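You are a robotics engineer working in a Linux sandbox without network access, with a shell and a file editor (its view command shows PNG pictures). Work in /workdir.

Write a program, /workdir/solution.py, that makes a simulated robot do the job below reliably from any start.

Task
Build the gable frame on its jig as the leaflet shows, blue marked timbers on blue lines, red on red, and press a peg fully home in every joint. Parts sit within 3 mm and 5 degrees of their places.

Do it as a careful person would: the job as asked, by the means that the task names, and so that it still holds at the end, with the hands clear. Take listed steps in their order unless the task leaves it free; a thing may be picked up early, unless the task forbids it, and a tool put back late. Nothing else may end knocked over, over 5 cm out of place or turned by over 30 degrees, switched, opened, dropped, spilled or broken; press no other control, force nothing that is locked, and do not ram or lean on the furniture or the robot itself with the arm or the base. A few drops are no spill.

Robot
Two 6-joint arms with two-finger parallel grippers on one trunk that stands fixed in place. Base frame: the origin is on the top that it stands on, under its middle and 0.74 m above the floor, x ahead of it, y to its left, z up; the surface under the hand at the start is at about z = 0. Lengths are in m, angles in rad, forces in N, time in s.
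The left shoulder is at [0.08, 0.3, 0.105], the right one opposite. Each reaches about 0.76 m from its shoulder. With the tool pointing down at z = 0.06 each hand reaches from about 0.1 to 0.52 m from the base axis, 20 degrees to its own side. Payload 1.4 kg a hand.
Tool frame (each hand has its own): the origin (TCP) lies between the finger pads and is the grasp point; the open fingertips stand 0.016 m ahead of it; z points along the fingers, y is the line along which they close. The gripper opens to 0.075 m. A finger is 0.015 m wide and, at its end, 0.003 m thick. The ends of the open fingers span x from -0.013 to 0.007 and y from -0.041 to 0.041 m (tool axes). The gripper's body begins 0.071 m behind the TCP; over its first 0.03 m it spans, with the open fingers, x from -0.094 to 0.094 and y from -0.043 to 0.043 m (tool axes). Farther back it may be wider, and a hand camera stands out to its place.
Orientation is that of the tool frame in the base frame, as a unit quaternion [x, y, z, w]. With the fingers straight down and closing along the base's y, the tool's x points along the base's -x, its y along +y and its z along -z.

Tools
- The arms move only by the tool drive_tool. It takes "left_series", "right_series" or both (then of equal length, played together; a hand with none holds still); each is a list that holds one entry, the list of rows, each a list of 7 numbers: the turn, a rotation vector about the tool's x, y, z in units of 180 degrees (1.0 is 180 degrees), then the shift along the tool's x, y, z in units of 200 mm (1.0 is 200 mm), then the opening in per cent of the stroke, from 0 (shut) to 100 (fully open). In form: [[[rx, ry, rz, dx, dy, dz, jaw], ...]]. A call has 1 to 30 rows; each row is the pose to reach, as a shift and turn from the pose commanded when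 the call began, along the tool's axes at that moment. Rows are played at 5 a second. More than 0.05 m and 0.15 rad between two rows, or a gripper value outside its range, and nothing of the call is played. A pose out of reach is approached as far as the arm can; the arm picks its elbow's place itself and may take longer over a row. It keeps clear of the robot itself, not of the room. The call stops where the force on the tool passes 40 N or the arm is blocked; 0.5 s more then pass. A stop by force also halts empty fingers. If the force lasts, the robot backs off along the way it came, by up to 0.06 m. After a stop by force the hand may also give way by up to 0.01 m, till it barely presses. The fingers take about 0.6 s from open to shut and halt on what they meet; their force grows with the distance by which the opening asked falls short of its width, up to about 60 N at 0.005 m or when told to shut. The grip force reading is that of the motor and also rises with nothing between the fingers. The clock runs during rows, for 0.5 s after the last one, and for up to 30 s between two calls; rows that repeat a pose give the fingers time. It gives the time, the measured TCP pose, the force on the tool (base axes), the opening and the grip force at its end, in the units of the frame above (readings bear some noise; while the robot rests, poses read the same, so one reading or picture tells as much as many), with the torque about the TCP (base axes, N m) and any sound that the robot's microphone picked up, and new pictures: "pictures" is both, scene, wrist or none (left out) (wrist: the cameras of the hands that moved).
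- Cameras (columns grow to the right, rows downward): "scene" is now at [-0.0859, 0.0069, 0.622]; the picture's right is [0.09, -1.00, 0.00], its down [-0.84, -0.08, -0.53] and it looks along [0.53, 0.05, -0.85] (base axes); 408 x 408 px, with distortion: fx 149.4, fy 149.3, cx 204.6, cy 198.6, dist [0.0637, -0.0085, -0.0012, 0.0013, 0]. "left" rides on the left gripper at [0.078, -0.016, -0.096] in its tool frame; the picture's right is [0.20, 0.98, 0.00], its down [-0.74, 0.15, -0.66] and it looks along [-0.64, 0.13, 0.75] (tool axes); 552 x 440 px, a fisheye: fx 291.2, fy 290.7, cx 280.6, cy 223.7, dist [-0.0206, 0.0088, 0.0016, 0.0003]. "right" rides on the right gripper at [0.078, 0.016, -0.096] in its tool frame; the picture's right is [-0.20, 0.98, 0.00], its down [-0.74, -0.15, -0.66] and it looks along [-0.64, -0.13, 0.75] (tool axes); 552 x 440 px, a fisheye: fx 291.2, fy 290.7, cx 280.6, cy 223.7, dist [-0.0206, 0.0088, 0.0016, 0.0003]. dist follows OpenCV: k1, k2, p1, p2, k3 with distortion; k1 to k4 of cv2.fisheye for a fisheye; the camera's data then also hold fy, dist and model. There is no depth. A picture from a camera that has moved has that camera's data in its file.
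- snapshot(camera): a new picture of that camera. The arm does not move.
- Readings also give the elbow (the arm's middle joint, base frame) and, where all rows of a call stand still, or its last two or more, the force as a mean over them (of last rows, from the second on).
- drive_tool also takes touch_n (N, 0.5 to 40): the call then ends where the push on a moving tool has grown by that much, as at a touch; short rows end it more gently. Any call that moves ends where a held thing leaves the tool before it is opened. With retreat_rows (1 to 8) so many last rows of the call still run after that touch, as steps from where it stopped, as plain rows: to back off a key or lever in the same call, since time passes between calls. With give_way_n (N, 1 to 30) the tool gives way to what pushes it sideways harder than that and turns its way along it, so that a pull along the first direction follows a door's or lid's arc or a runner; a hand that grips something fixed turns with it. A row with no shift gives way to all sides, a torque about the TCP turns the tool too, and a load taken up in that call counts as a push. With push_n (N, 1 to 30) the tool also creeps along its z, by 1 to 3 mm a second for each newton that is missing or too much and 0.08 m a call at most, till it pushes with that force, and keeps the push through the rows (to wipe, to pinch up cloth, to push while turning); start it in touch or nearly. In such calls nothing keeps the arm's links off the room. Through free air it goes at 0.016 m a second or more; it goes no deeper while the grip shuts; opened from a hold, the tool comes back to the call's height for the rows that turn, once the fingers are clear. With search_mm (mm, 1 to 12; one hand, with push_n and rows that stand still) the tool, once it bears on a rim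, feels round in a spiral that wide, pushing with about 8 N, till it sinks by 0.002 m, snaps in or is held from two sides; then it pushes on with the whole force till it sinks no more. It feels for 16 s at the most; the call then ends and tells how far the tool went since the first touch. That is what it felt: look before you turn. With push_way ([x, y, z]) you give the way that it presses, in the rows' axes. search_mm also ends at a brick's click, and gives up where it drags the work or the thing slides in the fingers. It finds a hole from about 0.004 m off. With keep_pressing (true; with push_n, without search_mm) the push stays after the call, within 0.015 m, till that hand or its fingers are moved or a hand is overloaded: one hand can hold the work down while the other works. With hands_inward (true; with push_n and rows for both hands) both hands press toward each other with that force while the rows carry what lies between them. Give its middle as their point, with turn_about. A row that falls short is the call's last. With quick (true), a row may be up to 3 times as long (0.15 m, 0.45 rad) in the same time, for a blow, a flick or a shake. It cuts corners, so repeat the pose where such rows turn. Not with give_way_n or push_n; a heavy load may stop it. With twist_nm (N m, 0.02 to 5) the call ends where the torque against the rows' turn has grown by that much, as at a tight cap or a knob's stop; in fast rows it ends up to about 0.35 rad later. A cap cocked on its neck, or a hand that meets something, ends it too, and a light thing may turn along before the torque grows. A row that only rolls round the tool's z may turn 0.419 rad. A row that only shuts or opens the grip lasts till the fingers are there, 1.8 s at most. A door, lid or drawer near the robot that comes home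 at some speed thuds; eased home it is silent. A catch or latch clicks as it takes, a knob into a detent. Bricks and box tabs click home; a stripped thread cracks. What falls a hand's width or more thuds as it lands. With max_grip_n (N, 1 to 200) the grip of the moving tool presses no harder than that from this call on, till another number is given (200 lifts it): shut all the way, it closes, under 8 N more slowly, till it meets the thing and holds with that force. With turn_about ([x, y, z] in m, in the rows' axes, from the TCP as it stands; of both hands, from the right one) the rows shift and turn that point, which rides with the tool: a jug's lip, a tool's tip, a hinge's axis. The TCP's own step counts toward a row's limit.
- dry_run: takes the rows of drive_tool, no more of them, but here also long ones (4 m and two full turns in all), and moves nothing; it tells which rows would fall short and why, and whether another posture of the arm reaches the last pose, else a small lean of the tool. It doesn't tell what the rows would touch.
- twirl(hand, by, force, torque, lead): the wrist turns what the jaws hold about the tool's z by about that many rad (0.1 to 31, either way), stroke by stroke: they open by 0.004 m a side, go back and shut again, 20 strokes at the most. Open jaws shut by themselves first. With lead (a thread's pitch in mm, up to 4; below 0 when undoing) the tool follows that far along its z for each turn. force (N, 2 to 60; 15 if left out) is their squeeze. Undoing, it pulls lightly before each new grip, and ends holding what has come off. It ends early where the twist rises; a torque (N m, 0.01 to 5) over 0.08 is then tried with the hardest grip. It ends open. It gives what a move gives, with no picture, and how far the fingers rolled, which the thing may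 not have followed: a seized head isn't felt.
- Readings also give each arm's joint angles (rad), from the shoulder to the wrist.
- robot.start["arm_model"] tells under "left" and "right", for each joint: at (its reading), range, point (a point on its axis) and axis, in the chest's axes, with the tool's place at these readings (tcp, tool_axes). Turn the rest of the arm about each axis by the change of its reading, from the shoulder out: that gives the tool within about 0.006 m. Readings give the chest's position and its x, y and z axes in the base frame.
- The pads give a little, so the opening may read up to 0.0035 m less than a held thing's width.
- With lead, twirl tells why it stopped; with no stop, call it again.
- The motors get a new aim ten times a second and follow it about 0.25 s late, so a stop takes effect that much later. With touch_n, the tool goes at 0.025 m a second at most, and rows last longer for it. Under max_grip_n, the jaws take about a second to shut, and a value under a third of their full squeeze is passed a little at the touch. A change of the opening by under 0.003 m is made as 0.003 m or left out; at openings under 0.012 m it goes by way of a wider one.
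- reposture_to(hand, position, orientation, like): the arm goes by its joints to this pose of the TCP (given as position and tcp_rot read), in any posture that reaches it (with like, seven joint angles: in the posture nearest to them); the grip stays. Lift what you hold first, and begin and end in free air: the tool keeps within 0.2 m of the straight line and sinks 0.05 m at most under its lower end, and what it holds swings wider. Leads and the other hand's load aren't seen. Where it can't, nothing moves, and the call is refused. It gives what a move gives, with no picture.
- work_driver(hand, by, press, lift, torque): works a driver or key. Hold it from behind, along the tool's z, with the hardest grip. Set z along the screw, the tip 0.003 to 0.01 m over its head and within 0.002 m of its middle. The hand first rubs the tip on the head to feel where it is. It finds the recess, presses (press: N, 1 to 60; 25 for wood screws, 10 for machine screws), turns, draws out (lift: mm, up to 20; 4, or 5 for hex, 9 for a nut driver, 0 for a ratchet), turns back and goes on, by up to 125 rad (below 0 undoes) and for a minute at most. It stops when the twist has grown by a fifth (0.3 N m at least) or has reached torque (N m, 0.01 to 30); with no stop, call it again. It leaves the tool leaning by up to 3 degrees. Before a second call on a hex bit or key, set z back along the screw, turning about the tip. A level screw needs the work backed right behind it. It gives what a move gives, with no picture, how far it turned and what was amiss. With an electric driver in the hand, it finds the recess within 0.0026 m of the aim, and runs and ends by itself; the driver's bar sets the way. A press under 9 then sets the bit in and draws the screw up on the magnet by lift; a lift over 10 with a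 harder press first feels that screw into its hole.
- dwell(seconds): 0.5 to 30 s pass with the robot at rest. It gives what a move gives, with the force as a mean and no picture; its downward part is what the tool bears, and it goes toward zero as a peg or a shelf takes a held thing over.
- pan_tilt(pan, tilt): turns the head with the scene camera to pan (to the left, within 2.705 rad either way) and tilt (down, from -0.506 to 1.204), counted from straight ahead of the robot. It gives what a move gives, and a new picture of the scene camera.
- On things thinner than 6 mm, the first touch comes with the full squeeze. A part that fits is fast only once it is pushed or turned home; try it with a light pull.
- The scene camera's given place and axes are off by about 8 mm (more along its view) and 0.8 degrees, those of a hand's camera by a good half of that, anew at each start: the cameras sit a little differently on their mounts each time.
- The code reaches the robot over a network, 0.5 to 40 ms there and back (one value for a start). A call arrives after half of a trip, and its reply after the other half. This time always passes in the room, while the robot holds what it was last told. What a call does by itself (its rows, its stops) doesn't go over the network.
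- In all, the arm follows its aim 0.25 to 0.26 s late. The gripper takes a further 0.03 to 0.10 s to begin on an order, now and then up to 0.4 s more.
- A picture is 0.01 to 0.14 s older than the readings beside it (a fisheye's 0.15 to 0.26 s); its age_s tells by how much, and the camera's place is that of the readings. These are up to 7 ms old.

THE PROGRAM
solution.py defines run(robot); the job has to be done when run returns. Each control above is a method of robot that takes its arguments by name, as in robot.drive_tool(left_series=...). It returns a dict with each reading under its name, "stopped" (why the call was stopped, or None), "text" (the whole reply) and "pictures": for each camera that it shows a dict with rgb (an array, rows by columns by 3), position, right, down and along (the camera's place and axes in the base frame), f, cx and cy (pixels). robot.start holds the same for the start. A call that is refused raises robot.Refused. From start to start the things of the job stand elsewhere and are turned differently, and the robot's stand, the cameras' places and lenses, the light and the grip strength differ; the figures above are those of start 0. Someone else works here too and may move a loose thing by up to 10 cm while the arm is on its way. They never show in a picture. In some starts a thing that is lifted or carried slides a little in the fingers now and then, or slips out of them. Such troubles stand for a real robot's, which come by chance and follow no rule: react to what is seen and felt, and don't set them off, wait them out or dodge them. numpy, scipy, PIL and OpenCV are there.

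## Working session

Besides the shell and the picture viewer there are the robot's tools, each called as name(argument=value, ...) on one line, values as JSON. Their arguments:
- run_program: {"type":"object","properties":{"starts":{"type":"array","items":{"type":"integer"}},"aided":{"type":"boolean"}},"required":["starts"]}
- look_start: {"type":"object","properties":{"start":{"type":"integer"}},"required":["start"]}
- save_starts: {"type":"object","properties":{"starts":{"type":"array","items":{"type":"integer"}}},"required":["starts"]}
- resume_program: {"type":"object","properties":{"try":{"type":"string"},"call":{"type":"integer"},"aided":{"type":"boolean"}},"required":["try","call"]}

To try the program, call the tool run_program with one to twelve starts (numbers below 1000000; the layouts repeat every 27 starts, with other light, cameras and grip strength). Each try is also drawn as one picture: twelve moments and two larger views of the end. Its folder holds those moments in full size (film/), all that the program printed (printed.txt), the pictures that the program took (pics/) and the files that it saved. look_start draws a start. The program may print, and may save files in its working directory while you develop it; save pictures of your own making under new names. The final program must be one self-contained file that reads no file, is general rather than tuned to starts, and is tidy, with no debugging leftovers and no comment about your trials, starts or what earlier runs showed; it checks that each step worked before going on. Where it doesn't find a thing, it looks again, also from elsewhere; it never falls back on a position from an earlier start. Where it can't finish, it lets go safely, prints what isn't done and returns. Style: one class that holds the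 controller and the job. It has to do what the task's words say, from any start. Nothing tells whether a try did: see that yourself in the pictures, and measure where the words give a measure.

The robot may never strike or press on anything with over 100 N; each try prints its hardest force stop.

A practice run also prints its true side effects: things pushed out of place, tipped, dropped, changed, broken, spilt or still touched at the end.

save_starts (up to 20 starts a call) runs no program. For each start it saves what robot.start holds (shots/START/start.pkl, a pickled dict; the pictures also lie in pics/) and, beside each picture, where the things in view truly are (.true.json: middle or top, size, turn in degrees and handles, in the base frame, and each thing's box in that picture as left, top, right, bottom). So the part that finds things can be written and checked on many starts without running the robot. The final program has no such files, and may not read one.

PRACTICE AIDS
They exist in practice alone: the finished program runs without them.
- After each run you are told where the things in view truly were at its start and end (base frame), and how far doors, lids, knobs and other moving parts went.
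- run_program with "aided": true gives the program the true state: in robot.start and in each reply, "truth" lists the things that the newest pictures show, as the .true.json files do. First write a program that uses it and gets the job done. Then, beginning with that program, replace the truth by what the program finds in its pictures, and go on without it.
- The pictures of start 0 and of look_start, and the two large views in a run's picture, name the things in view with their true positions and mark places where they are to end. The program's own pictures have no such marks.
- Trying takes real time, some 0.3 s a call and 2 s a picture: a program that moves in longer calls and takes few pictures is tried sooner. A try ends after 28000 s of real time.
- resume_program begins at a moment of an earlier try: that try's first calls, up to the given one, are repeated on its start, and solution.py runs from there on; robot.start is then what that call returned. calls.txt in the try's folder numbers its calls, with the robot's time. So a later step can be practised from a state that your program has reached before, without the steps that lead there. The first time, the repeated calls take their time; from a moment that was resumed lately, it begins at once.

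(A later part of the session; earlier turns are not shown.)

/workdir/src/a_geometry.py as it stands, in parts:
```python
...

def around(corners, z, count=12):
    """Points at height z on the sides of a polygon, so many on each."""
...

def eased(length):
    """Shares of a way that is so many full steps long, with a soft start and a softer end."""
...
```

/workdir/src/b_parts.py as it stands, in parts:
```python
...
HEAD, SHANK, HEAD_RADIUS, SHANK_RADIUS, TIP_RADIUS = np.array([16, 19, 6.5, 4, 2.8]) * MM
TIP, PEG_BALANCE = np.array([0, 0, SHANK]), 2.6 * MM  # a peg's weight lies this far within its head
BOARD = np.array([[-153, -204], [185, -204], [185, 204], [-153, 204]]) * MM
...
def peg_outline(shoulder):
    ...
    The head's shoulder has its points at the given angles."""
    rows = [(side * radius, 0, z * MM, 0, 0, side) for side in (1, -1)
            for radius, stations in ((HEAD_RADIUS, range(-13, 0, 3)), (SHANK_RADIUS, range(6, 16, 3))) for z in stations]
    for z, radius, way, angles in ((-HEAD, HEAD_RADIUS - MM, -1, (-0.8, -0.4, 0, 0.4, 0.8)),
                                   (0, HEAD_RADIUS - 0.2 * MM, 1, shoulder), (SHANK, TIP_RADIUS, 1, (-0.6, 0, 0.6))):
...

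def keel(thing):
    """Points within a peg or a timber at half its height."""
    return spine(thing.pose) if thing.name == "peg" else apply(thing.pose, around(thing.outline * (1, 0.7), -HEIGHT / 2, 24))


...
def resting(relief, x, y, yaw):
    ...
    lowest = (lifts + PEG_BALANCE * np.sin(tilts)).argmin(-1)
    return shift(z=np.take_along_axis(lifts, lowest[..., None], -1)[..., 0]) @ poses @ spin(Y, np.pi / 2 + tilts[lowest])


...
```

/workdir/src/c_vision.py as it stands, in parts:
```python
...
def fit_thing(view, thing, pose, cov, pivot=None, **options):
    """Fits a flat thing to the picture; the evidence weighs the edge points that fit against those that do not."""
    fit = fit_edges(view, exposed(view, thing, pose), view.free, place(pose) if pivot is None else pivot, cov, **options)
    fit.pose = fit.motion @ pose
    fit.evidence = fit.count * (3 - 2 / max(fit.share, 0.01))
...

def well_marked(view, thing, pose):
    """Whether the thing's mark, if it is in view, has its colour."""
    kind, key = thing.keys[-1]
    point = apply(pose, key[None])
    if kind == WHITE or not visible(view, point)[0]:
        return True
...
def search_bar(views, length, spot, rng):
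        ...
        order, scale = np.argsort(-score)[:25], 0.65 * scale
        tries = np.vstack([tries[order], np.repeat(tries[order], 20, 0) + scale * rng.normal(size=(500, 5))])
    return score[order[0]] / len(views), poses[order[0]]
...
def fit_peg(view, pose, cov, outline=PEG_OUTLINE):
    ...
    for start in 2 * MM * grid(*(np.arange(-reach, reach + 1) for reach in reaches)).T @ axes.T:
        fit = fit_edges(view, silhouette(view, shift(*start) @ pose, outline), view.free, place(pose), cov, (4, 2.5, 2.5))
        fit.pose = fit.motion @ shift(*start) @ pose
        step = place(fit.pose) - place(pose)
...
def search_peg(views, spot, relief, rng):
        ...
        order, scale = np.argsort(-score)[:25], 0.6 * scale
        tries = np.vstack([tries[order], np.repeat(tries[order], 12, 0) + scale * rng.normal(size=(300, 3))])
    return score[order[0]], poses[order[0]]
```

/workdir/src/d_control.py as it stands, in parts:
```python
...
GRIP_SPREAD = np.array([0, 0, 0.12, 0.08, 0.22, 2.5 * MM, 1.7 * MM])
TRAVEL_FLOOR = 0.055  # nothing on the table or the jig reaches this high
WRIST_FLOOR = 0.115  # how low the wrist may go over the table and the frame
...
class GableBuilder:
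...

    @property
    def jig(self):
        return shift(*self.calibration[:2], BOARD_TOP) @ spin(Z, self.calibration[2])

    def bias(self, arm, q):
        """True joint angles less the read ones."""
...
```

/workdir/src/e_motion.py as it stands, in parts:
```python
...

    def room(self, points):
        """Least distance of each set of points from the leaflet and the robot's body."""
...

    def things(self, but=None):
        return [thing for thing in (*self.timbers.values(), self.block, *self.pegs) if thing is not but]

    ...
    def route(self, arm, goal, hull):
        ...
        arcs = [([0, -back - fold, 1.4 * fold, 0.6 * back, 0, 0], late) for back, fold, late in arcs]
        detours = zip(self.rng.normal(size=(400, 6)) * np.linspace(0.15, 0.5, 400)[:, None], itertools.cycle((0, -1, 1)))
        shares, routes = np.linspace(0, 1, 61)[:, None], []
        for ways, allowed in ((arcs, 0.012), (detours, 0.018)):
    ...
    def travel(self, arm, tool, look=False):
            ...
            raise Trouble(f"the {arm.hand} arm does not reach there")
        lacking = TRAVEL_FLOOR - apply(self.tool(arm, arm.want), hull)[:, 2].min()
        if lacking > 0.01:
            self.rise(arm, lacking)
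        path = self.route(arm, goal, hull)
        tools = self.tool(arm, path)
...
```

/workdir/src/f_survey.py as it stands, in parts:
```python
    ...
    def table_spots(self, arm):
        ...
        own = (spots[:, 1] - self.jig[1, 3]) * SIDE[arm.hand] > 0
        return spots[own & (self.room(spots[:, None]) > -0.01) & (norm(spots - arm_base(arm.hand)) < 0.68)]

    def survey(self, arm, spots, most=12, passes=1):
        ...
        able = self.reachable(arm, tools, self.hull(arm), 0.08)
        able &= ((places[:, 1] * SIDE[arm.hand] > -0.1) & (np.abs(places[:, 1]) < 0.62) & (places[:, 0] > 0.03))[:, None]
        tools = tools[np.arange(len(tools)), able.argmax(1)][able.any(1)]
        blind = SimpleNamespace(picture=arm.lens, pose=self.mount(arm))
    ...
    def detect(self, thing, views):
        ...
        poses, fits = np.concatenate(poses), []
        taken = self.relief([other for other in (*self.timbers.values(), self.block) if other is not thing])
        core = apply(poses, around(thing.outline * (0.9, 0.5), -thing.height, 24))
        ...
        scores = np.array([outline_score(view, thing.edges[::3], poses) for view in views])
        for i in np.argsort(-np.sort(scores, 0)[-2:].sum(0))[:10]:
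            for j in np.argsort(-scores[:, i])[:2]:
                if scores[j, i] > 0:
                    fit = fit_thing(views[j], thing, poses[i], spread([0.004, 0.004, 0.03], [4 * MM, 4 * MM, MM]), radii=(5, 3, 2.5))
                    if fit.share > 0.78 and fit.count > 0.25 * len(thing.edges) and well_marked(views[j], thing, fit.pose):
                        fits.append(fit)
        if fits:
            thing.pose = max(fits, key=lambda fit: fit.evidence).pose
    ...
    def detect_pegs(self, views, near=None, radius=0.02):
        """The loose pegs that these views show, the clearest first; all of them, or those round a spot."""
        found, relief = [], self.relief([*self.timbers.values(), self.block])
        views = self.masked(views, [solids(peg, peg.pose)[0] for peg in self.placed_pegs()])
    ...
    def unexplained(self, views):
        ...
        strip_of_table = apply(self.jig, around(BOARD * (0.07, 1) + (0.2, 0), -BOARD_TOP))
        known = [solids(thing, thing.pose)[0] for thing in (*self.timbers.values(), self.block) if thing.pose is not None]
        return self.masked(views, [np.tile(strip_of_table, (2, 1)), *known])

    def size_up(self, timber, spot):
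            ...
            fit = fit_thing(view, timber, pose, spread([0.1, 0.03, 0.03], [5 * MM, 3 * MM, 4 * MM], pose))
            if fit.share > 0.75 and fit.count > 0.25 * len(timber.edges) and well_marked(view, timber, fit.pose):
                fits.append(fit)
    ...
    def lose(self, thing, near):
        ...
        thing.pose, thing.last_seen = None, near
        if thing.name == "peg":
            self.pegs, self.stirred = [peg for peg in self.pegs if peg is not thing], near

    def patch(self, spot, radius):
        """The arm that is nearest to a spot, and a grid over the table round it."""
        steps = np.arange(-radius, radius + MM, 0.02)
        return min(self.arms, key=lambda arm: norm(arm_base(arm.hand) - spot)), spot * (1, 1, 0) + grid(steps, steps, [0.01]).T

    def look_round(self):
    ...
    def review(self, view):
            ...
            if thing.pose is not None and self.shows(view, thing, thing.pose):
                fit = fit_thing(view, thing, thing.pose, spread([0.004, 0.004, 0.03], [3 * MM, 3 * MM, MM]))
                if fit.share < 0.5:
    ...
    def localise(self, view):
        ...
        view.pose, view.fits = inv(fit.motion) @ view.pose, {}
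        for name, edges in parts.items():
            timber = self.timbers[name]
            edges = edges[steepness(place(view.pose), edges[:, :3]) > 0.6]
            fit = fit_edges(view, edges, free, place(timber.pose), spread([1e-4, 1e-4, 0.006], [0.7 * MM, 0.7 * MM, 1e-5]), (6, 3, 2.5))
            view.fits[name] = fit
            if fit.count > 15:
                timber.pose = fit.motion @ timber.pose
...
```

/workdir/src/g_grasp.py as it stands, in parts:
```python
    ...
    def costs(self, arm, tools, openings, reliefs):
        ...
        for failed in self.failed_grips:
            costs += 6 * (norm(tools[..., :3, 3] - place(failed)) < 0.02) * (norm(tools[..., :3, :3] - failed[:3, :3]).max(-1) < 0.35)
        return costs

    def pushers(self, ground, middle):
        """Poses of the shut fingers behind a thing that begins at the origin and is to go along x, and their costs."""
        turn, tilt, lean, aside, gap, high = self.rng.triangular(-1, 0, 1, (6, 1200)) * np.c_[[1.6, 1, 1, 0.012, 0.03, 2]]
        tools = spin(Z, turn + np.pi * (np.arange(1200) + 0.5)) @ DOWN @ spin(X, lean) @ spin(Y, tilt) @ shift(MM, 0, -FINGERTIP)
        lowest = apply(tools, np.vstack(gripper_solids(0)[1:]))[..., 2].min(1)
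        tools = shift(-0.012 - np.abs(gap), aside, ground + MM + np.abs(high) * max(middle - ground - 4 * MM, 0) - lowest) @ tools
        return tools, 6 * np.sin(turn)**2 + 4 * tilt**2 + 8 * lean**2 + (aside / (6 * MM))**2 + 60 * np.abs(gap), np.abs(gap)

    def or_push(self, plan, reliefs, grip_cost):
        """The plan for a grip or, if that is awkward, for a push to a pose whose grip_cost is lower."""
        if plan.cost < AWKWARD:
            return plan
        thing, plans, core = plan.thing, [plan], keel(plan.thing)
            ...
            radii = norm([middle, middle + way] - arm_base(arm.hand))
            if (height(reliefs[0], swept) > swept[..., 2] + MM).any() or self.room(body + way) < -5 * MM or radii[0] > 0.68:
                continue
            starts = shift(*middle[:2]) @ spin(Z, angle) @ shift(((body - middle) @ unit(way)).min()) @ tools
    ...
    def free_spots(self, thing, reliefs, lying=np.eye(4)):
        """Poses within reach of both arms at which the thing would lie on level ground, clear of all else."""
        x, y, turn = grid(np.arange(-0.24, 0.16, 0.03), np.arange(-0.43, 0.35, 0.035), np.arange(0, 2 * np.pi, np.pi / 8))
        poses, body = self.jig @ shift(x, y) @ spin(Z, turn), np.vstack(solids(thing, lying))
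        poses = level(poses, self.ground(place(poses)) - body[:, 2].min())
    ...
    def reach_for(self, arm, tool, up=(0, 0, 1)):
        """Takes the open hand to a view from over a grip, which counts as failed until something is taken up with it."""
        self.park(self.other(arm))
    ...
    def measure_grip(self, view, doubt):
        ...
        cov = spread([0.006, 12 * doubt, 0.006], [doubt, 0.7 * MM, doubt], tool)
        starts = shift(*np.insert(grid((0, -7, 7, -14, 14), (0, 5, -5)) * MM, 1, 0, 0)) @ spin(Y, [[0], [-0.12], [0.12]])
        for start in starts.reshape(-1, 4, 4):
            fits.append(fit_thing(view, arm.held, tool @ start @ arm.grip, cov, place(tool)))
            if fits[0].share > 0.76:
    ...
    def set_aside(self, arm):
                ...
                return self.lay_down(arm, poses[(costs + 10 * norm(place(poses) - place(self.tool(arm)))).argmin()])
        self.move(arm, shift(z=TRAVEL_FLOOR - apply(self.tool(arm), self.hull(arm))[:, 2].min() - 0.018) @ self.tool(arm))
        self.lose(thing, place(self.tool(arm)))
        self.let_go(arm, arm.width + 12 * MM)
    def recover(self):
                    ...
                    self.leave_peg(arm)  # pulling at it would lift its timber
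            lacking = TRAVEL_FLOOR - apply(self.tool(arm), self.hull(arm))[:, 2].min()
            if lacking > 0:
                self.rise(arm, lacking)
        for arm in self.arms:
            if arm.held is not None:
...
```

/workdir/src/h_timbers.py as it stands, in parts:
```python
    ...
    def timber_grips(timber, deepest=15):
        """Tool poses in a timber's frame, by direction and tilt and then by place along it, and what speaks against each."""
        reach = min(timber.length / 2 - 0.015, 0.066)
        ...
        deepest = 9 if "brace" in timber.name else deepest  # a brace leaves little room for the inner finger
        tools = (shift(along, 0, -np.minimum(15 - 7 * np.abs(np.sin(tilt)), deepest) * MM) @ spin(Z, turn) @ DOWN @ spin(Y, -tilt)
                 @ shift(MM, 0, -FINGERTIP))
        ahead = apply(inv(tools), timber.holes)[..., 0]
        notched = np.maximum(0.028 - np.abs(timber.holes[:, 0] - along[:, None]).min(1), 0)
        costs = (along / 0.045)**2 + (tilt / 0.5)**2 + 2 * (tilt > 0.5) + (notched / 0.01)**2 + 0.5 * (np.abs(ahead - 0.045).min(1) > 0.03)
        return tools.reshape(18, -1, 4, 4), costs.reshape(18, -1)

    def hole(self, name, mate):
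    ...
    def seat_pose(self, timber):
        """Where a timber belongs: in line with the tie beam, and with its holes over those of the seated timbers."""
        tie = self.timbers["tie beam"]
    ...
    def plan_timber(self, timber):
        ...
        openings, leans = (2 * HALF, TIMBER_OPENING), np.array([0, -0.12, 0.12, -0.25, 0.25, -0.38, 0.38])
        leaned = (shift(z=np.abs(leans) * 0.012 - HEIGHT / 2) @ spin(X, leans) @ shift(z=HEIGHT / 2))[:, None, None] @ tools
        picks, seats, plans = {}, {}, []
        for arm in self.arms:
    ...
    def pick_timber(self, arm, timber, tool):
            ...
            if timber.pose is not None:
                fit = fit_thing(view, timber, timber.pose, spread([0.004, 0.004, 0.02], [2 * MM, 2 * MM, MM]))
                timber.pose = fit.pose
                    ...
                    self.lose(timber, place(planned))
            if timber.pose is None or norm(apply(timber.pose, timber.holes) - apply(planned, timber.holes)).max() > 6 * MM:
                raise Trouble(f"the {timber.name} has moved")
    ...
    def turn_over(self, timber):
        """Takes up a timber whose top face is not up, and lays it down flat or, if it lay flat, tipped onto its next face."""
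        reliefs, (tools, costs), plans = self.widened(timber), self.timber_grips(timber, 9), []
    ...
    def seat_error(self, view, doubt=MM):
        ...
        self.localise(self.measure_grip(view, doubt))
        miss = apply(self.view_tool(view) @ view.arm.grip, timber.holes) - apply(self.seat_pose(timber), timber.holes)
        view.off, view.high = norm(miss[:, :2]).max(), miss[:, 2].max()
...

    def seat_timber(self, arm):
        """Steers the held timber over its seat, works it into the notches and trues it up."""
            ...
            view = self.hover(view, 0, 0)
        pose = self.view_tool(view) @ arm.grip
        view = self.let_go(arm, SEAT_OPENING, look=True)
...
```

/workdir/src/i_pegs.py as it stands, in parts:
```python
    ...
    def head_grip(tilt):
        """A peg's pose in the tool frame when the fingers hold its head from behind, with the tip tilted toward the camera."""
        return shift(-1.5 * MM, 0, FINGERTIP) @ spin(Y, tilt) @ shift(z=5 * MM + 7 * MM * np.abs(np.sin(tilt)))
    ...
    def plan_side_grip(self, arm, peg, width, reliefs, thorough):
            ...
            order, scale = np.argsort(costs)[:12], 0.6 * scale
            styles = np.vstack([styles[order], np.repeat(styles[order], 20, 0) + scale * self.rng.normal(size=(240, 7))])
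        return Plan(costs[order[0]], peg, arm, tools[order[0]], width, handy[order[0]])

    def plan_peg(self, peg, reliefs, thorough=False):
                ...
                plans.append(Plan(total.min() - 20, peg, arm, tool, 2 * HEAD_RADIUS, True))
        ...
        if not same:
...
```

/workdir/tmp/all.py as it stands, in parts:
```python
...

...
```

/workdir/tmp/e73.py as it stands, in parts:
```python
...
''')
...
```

```bash
cd /workdir; cp -r src tmp/src_before_tidy; cat > tmp/e3.py <<'E'
exec(open('/workdir/tmp/ed.py').read())
sub('b_parts.py','''    rows = [(side * radius, 0, z * MM, 0, 0, side) for side in (1, -1)
            for radius, stations in ((HEAD_RADIUS, range(-13, 0, 3)), (SHANK_RADIUS, range(6, 16, 3))) for z in stations]
''','''    rows = [(side * (HEAD_RADIUS if z < 0 else SHANK_RADIUS), 0, z * MM, 0, 0, side)
            for side in (1, -1) for z in (*range(-13, 0, 3), *range(6, 16, 3))]
''')
sub('b_parts.py','''    return spine(thing.pose) if thing.name == "peg" else apply(thing.pose, around(thing.outline * (1, 0.7), -HEIGHT / 2, 24))
''','''    if thing.name == "peg":
        return spine(thing.pose)
    return apply(thing.pose, around(thing.outline * (1, 0.7), -HEIGHT / 2, 24))
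''')
sub('b_parts.py','''    return shift(z=np.take_along_axis(lifts, lowest[..., None], -1)[..., 0]) @ poses @ spin(Y, np.pi / 2 + tilts[lowest])
''','''    lift = np.take_along_axis(lifts, lowest[..., None], -1)[..., 0]
    return shift(z=lift) @ poses @ spin(Y, np.pi / 2 + tilts[lowest])
''')
sub('b_parts.py','''def keel(thing):''','''def tip_of(pose):
    return apply(pose, TIP[None])[0]


def keel(thing):''')
sub('c_vision.py','''    fit = fit_edges(view, exposed(view, thing, pose), view.free, place(pose) if pivot is None else pivot, cov, **options)
''','''    pivot = place(pose) if pivot is None else pivot
    fit = fit_edges(view, exposed(view, thing, pose), view.free, pivot, cov, **options)
''')
sub('c_vision.py','''        fit = fit_edges(view, silhouette(view, shift(*start) @ pose, outline), view.free, place(pose), cov, (4, 2.5, 2.5))
''','''        edges = silhouette(view, shift(*start) @ pose, outline)
        fit = fit_edges(view, edges, view.free, place(pose), cov, (4, 2.5, 2.5))
''')
sub('e_motion.py','''        detours = zip(self.rng.normal(size=(400, 6)) * np.linspace(0.15, 0.5, 400)[:, None], itertools.cycle((0, -1, 1)))
''','''        bows = self.rng.normal(size=(400, 6)) * np.linspace(0.15, 0.5, 400)[:, None]
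        detours = zip(bows, itertools.cycle((0, -1, 1)))
''')
sub('f_survey.py','''        able &= ((places[:, 1] * SIDE[arm.hand] > -0.1) & (np.abs(places[:, 1]) < 0.62) & (places[:, 0] > 0.03))[:, None]
''','''        x, y = places[:, :1], places[:, 1:2] * SIDE[arm.hand]
        able &= (x > 0.03) & (y > -0.1) & (y < 0.62)
''')
sub('f_survey.py','''        for i in np.argsort(-np.sort(scores, 0)[-2:].sum(0))[:10]:
            for j in np.argsort(-scores[:, i])[:2]:
                if scores[j, i] > 0:
                    fit = fit_thing(views[j], thing, poses[i], spread([0.004, 0.004, 0.03], [4 * MM, 4 * MM, MM]), radii=(5, 3, 2.5))
                    if fit.share > 0.78 and fit.count > 0.25 * len(thing.edges) and well_marked(views[j], thing, fit.pose):
                        fits.append(fit)
''','''        for i in np.argsort(-np.sort(scores, 0)[-2:].sum(0))[:10]:
            for view in [views[j] for j in np.argsort(-scores[:, i])[:2] if scores[j, i] > 0]:
                fit = fit_thing(view, thing, poses[i], flat_spread(0.03, 4 * MM), radii=(5, 3, 2.5))
                if fit.share > 0.78 and recognised(view, thing, fit):
                    fits.append(fit)
''')
sub('f_survey.py','''fit.share > 0.75 and fit.count > 0.25 * len(timber.edges) and well_marked(view, timber, fit.pose):''','''fit.share > 0.75 and recognised(view, timber, fit):''')
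sub('c_vision.py','''def well_marked(view, thing, pose):
    """Whether the thing's mark, if it is in view, has its colour."""
    kind, key = thing.keys[-1]
    point = apply(pose, key[None])
''','''def recognised(view, thing, fit):
    """Whether a fit covers enough of the thing, and its mark, if that is in view, has its colour."""
    kind, key = thing.keys[-1]
    point = apply(fit.pose, key[None])
    if fit.count <= 0.25 * len(thing.edges):
        return False
''')
sub('a_geometry.py','''def around(corners''','''def flat_spread(turn, slide):
    """Covariance of the twist of a thing that lies flat."""
    return spread([0.004, 0.004, turn], [slide, slide, MM])


def around(corners''')
sub('f_survey.py','spread([0.004, 0.004, 0.03], [3 * MM, 3 * MM, MM])','flat_spread(0.03, 3 * MM)')
sub('h_timbers.py','spread([0.004, 0.004, 0.02], [2 * MM, 2 * MM, MM])','flat_spread(0.02, 2 * MM)')
sub('f_survey.py','''        known = [solids(thing, thing.pose)[0] for thing in (*self.timbers.values(), self.block) if thing.pose is not None]
''','''        known = [solids(thing, thing.pose)[0] for thing in self.woodwork if thing.pose is not None]
''')
for f in ('f_survey.py','e_motion.py'):
    p='/workdir/src/'+f; s=open(p).read()
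    s=s.replace('(*self.timbers.values(), self.block, *self.pegs)','self.woodwork + self.pegs').replace('(*self.timbers.values(), self.block)','self.woodwork').replace('[*self.timbers.values(), self.block]','self.woodwork')
    open(p,'w').write(s)
sub('e_motion.py','''    def things(self, but=None):''','''    @property
    def woodwork(self):
        return [*self.timbers.values(), self.block]

    def things(self, but=None):''')
sub('f_survey.py','''        return min(self.arms, key=lambda arm: norm(arm_base(arm.hand) - spot)), spot * (1, 1, 0) + grid(steps, steps, [0.01]).T
''','''        nearest = min(self.arms, key=lambda arm: norm(arm_base(arm.hand) - spot))
        return nearest, spot * (1, 1, 0) + grid(steps, steps, [0.01]).T
''')
sub('f_survey.py','''        for name, edges in parts.items():
            timber = self.timbers[name]
''','''        play = spread([1e-4, 1e-4, 0.006], [0.7 * MM, 0.7 * MM, 1e-5])
        for name, edges in parts.items():
            timber = self.timbers[name]
''')
sub('f_survey.py','''            fit = fit_edges(view, edges, free, place(timber.pose), spread([1e-4, 1e-4, 0.006], [0.7 * MM, 0.7 * MM, 1e-5]), (6, 3, 2.5))
            view.fits[name] = fit
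''','''            fit = view.fits[name] = fit_edges(view, edges, free, place(timber.pose), play, (6, 3, 2.5))
''')
sub('g_grasp.py','''            costs += 6 * (norm(tools[..., :3, 3] - place(failed)) < 0.02) * (norm(tools[..., :3, :3] - failed[:3, :3]).max(-1) < 0.35)
''','''            alike = norm(tools[..., :3, :3] - failed[:3, :3]).max(-1) < 0.35
            costs += 6 * alike * (norm(place(tools) - place(failed)) < 0.02)
''')
s=open('/workdir/src/g_grasp.py').read()
a=s.index('        turn, tilt, lean, aside, gap, high'); b=s.index('    def or_push')
open('/workdir/src/g_grasp.py','w').write(s[:a]+'''        turn, tilt, lean, aside, gap, high = self.rng.triangular(-1, 0, 1, (6, 1200))
        turn, aside, gap = 1.6 * turn, 0.012 * aside, 0.03 * np.abs(gap)
        tools = (spin(Z, turn + np.pi * (np.arange(len(turn)) + 0.5)) @ DOWN @ spin(X, lean) @ spin(Y, tilt)
                 @ shift(MM, 0, -FINGERTIP))
        lowest = apply(tools, np.vstack(gripper_solids(0)[1:]))[..., 2].min(1)
        z = ground + MM + 2 * np.abs(high) * max(middle - ground - 4 * MM, 0)
        costs = 6 * np.sin(turn)**2 + 4 * tilt**2 + 8 * lean**2 + (aside / (6 * MM))**2 + 60 * gap
        return shift(-0.012 - gap, aside, z - lowest) @ tools, costs, gap

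'''+s[b:])
sub('g_grasp.py','''"""Poses of the shut fingers behind a thing that begins at the origin and is to go along x, and their costs."""''',
'''"""Poses of the shut fingers for pushing a thing from the origin along x, their costs, and their run-ups."""''')
sub('g_grasp.py','''            if (height(reliefs[0], swept) > swept[..., 2] + MM).any() or self.room(body + way) < -5 * MM or radii[0] > 0.68:
''','''            barred = (height(reliefs[0], swept) > swept[..., 2] + MM).any() or self.room(body + way) < -5 * MM
            if barred or radii[0] > REACH:
''')
sub('i_pegs.py','arm_base(arm.hand)) < 0.68:','arm_base(arm.hand)) < REACH:')
sub('f_survey.py','arm_base(arm.hand)) < 0.68)]','arm_base(arm.hand)) < REACH)]')
sub('d_control.py','''TRAVEL_FLOOR = 0.055''','''REACH = 0.68  # how far from its base an arm gets at things on the table
TRAVEL_FLOOR = 0.055''')
sub('g_grasp.py','''np.arange(0, 2 * np.pi, np.pi / 8))
        poses, body''','''np.arange(16) * np.pi / 8)
        poses, body''')
sub('g_grasp.py','''"""Takes the open hand to a view from over a grip, which counts as failed until something is taken up with it."""''','''"""Takes the open hand to a view from over a grip, which counts as failed until it has held something."""''')
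sub('g_grasp.py','''        starts = shift(*np.insert(grid((0, -7, 7, -14, 14), (0, 5, -5)) * MM, 1, 0, 0)) @ spin(Y, [[0], [-0.12], [0.12]])
        for start in starts.reshape(-1, 4, 4):
''','''        tilt, along, deep = grid((0, -0.12, 0.12), (0, -7, 7, -14, 14), (0, 5, -5))
        for start in shift(along * MM, 0, deep * MM) @ spin(Y, tilt):
''')
sub('g_grasp.py','''        self.move(arm, shift(z=TRAVEL_FLOOR - apply(self.tool(arm), self.hull(arm))[:, 2].min() - 0.018) @ self.tool(arm))
''','''        self.move(arm, shift(z=self.under_floor(arm) - 0.018) @ self.tool(arm))
''')
sub('g_grasp.py','''            lacking = TRAVEL_FLOOR - apply(self.tool(arm), self.hull(arm))[:, 2].min()
            if lacking > 0:
                self.rise(arm, lacking)
''','''            if self.under_floor(arm) > 0:
                self.rise(arm, self.under_floor(arm))
''')
sub('e_motion.py','''        lacking = TRAVEL_FLOOR - apply(self.tool(arm, arm.want), hull)[:, 2].min()
        if lacking > 0.01:
            self.rise(arm, lacking)
''','''        if self.under_floor(arm, arm.want) > 0.01:
            self.rise(arm, self.under_floor(arm, arm.want))
''')
sub('e_motion.py','''    def room(self, points):''','''    def under_floor(self, arm, q=None):
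        """How far the hull hangs below the height at which it may travel, now or at these joint readings."""
        return TRAVEL_FLOOR - apply(self.tool(arm, q), self.hull(arm))[:, 2].min()

    def room(self, points):''')
sub('h_timbers.py','''"""Tool poses in a timber's frame, by direction and tilt and then by place along it, and what speaks against each."""''','''"""Tool poses in a timber's frame, by direction and tilt and then by place along it, and their costs."""''')
sub('h_timbers.py','''        tools = (shift(along, 0, -np.minimum(15 - 7 * np.abs(np.sin(tilt)), deepest) * MM) @ spin(Z, turn) @ DOWN @ spin(Y, -tilt)
                 @ shift(MM, 0, -FINGERTIP))
''','''        depth = np.minimum(15 - 7 * np.abs(np.sin(tilt)), deepest) * MM
        tools = shift(along, 0, -depth) @ spin(Z, turn) @ DOWN @ spin(Y, -tilt) @ shift(MM, 0, -FINGERTIP)
''')
sub('h_timbers.py','''        costs = (along / 0.045)**2 + (tilt / 0.5)**2 + 2 * (tilt > 0.5) + (notched / 0.01)**2 + 0.5 * (np.abs(ahead - 0.045).min(1) > 0.03)
''','''        costs = (along / 0.045)**2 + (tilt / 0.5)**2 + 2 * (tilt > 0.5) + (notched / 0.01)**2
        costs += 0.5 * (np.abs(ahead - 0.045).min(1) > 0.03)  # no hole would be close to the camera
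''')
sub('h_timbers.py','''        leaned = (shift(z=np.abs(leans) * 0.012 - HEIGHT / 2) @ spin(X, leans) @ shift(z=HEIGHT / 2))[:, None, None] @ tools
''','''        rolls = shift(z=np.abs(leans) * 0.012 - HEIGHT / 2) @ spin(X, leans) @ shift(z=HEIGHT / 2)
        leaned = rolls[:, None, None] @ tools
''')
sub('h_timbers.py','''norm(apply(timber.pose, timber.holes) - apply(planned, timber.holes)).max() > 6 * MM:''','''norm(apply(timber.pose - planned, timber.holes)).max() > 6 * MM:''')
sub('h_timbers.py','''"""Takes up a timber whose top face is not up, and lays it down flat or, if it lay flat, tipped onto its next face."""''','''"""Lays a timber whose top face is not up down flat or, if it lies flat, tips it onto its next face."""''')
sub('i_pegs.py','''"""A peg's pose in the tool frame when the fingers hold its head from behind, with the tip tilted toward the camera."""''','''"""The pose in the tool frame of a peg that is held by its head, with the tip tilted toward the camera."""''')
sub('i_pegs.py','''            styles = np.vstack([styles[order], np.repeat(styles[order], 20, 0) + scale * self.rng.normal(size=(240, 7))])
''','''            styles = offspring(styles[order], 20, scale, self.rng)
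''')
sub('c_vision.py','''np.vstack([tries[order], np.repeat(tries[order], 20, 0) + scale * rng.normal(size=(500, 5))])''','''offspring(tries[order], 20, scale, rng)''')
sub('c_vision.py','''np.vstack([tries[order], np.repeat(tries[order], 12, 0) + scale * rng.normal(size=(300, 3))])''','''offspring(tries[order], 12, scale, rng)''')
sub('a_geometry.py','''def eased(length):''','''def offspring(rows, count, scale, rng):
    """The rows, followed by so many scattered copies of each: one round of a random search."""
    copies = np.repeat(rows, count, 0)
    return np.vstack([rows, copies + scale * rng.normal(size=copies.shape)])


def eased(length):''')
sub('i_pegs.py','''        same = [new for new in self.detect_pegs([view], place(planned)) if norm(spine(new.pose) - spine(planned)).max() < 7 * MM]
''','''        seen = self.detect_pegs([view], place(planned))
        same = [new for new in seen if norm(spine(new.pose) - spine(planned)).max() < 7 * MM]
''')
sub('i_pegs.py','''        total += self.costs(self.right, poses[:, None] @ tools[np.argsort(costs + 99 * ~handy)[:3]], [2 * SHANK_RADIUS + PEG_ROOM], reliefs).min(1)
''','''        grips = tools[np.argsort(costs + 99 * ~handy)[:3]]
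        total += self.costs(self.right, poses[:, None] @ grips, [2 * SHANK_RADIUS + PEG_ROOM], reliefs).min(1)
''')
sub('i_pegs.py','''"""The right hand holds out a peg by its shank, the left one takes it by the head, and the right camera measures that."""''','''"""The left hand takes the head of the peg that the right one holds out; the right camera measures that grip."""''')
sub('i_pegs.py','''            fit = fit_peg(view, tool @ grip, spread([0.01, 0.02, 0.01], [2 * MM, 0.1 * MM, 2.5 * MM], tool), SHANK_OUTLINE)
''','''            cov = spread([0.01, 0.02, 0.01], [2 * MM, 0.1 * MM, 2.5 * MM], tool)
            fit = fit_peg(view, tool @ grip, cov, SHANK_OUTLINE)
''')
sub('i_pegs.py','''            plan = self.improve(min(plans, key=lambda plan: min(plan.cost, 100) + 100 * max(CLEARLY - plan.thing.score, 0)))
''','''            plan = min(plans, key=lambda plan: min(plan.cost, 100) + 100 * max(CLEARLY - plan.thing.score, 0))
            plan = self.improve(plan)
''')
import re
p='/workdir/src/i_pegs.py'; s=open(p).read()
for e in ('tool @ arm.grip','self.view_tool(self.localise(view)) @ view.arm.grip','self.home(view.arm.held.joint)','arm.grip','self.view_tool(view) @ arm.grip','self.head_grip(tilts[tilt])'):
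    s=s.replace(f'apply({e}, TIP[None])[0]',f'tip_of({e})')
open(p,'w').write(s)
sub('b_parts.py','''def tip_of(pose):
    return apply(pose, TIP[None])[0]''','''def tip_of(pose):
    return place(pose @ shift(z=SHANK))''')
sub('b_parts.py','''TIP, PEG_BALANCE = np.array([0, 0, SHANK]), 2.6 * MM''','''PEG_BALANCE = 2.6 * MM''')
E
python3 tmp/e3.py; grep -n "TIP\b" src/*.py | grep -v FINGERTIP; dev/build.sh; grep -nE '.{121,}' solution.py; cat dev/fake.py | head -40
```

```text
2271 solution.py
# kinematic stand-in for the robot, to catch plain bugs before a real try
import sys,pickle,os
os.makedirs('/workdir/tmp/fake',exist_ok=True);os.chdir('/workdir/tmp/fake')
exec(compile(open('/workdir/solution.py').read(),'/workdir/solution.py','exec'))
class Fake:
    class Refused(Exception): pass
    def __init__(s,n):
        s.start=pickle.load(open(f'/workdir/shots/{n}/start.pkl','rb'));s.cur=dict(s.start);s.cur['stopped']=None;s.cur['text']='';s.T={}
        for h in SIDE:
            T=shift(*s.start[h+'_position']);T[:3,:3]=Rotation.from_quat(s.start[h+'_tcp_rot']).as_matrix();s.T[h]=T
    def out(s):
        for h,T in s.T.items(): s.cur[h+'_position']=list(T[:3,3]);s.cur[h+'_tcp_rot']=list(Rotation.from_matrix(T[:3,:3]).as_quat())
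        return dict(s.cur)
    def reposture_to(s,hand,position,orientation):
        T=shift(*position);T[:3,:3]=Rotation.from_quat(orientation).as_matrix();s.T[hand]=T;return s.out()
    def drive_tool(s,**k):
        for h in SIDE:
            if h+'_series' in k:
                r=np.array(k[h+'_series'][0]);assert len(r)<=30
                M=shift(*(r[:,3:6]*.2).T);M[:,:3,:3]=Rotation.from_rotvec(r[:,:3]*np.pi).as_matrix();M=np.concatenate([np.eye(4)[None],M]);d=twist_between(M[:-1],M[1:])
                assert norm(d[:,:3]).max()<.15 and norm(d[:,3:]).max()<.05
                s.T[h]=s.T[h]@M[-1];s.cur['clock']+=len(r)*.2+.5;s.cur[h+'_grip_width']=r[-1,6]*.00075
        return s.out()
GableBuilder.sight_jig=lambda s,v:(print(v.arm.hand,place(s.view_tool(v)),v.arm.q),True)[1]
run(Fake(int(sys.argv[1])))
```

```bash
cd /workdir; cat > tmp/t111.py <<'E'
exec(open('/workdir/dev/lib.py').read())
run='042_start17'; g=state(run,'survey.pkl'); g.robot=SimpleNamespace(n=0); V=views(run,g,'take_stock',0,90)
for t in g.woodwork:
    old=t.pose; t.pose=None; print(t.name,g.detect(t,V),norm(place(t.pose)-place(old))*1e3)
g.review(V[0]); print([t.pose is None for t in g.woodwork])
p=g.plan_timber(g.timbers['tie beam']); print(p.cost,p.arm.hand)
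print(g.or_push(p._replace(cost=np.inf),g.widened(p.thing),lambda pose:3).cost)
for v in views(run,g,'seat_timber',86,110)[:1]:
    v.arm.held=g.timbers[v.held]; v.arm.grip=v.grip; v.arm.width=v.width; g.measure_grip(v,3*MM); print(place(v.arm.grip)-place(v.grip),g.under_floor(v.arm))
print(g.plan_peg(g.pegs[0],g.widened(g.pegs[0]),True).cost, tip_of(g.head_grip(.26)))
g=state(run,'p10.pkl'); g.robot=SimpleNamespace(n=0); g.park=lambda a:None
g.travel=lambda arm,tool,look: (print(place(tool)),views(run,g,'press_peg',600,700)[0])[1]
g.inspect(); print([t.seated for t in g.timbers.values()])
print(search_bar(g.unexplained(V[:2]),.146,(.4,-.3,0),g.rng)[0], g.patch(np.array([.3,.2,0]),.04)[1].shape)
E
python3 tmp/t111.py; dev/build.sh dev/x20.py
```

```text
tie beam True 0.0
blue post True 0.0
red post True 0.0
blue brace True 0.0
red brace True 0.0
blue rafter True 0.0
red rafter True 0.0
collar beam True 0.0
peg block True 0.0
[False, False, False, False, False, False, False, False, False]
1.4102447278278378 left
12.357502755736917
[-0.  0. -0.] -0.025253536649060902
0.6860254225392569 [0.005 0.    0.041]
[0.379 0.117 0.13 ]
inspect 0 {'blue post', 'blue brace', 'red brace', 'red post', 'tie beam'}
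[0.432 0.088 0.13 ]
inspect 0 {'blue post', 'blue brace', 'red brace', 'red post', 'tie beam'}
[0.283 0.085 0.13 ]
inspect 0 {'blue post', 'blue brace', 'red brace', 'red post', 'tie beam'}
[0.432 0.088 0.13 ]
inspect 0 {'blue post', 'blue brace', 'red brace', 'red post', 'tie beam'}
[ 0.414 -0.038  0.13 ]
inspect 0 {'blue post', 'blue brace', 'red brace', 'red post', 'tie beam'}
[0.363 0.289 0.13 ]
inspect 0 {'blue post', 'blue brace', 'red brace', 'red post', 'tie beam'}
[0.484 0.059 0.13 ]
inspect 0 {'blue post', 'blue brace', 'red brace', 'red post', 'tie beam'}
[ 0.29  -0.064  0.13 ]
inspect 0 {'blue post', 'blue brace', 'red brace', 'red post', 'tie beam'}
[False, False, False, False, False, True, True, True]
0.0 (25, 3)
2354 solution.py
```

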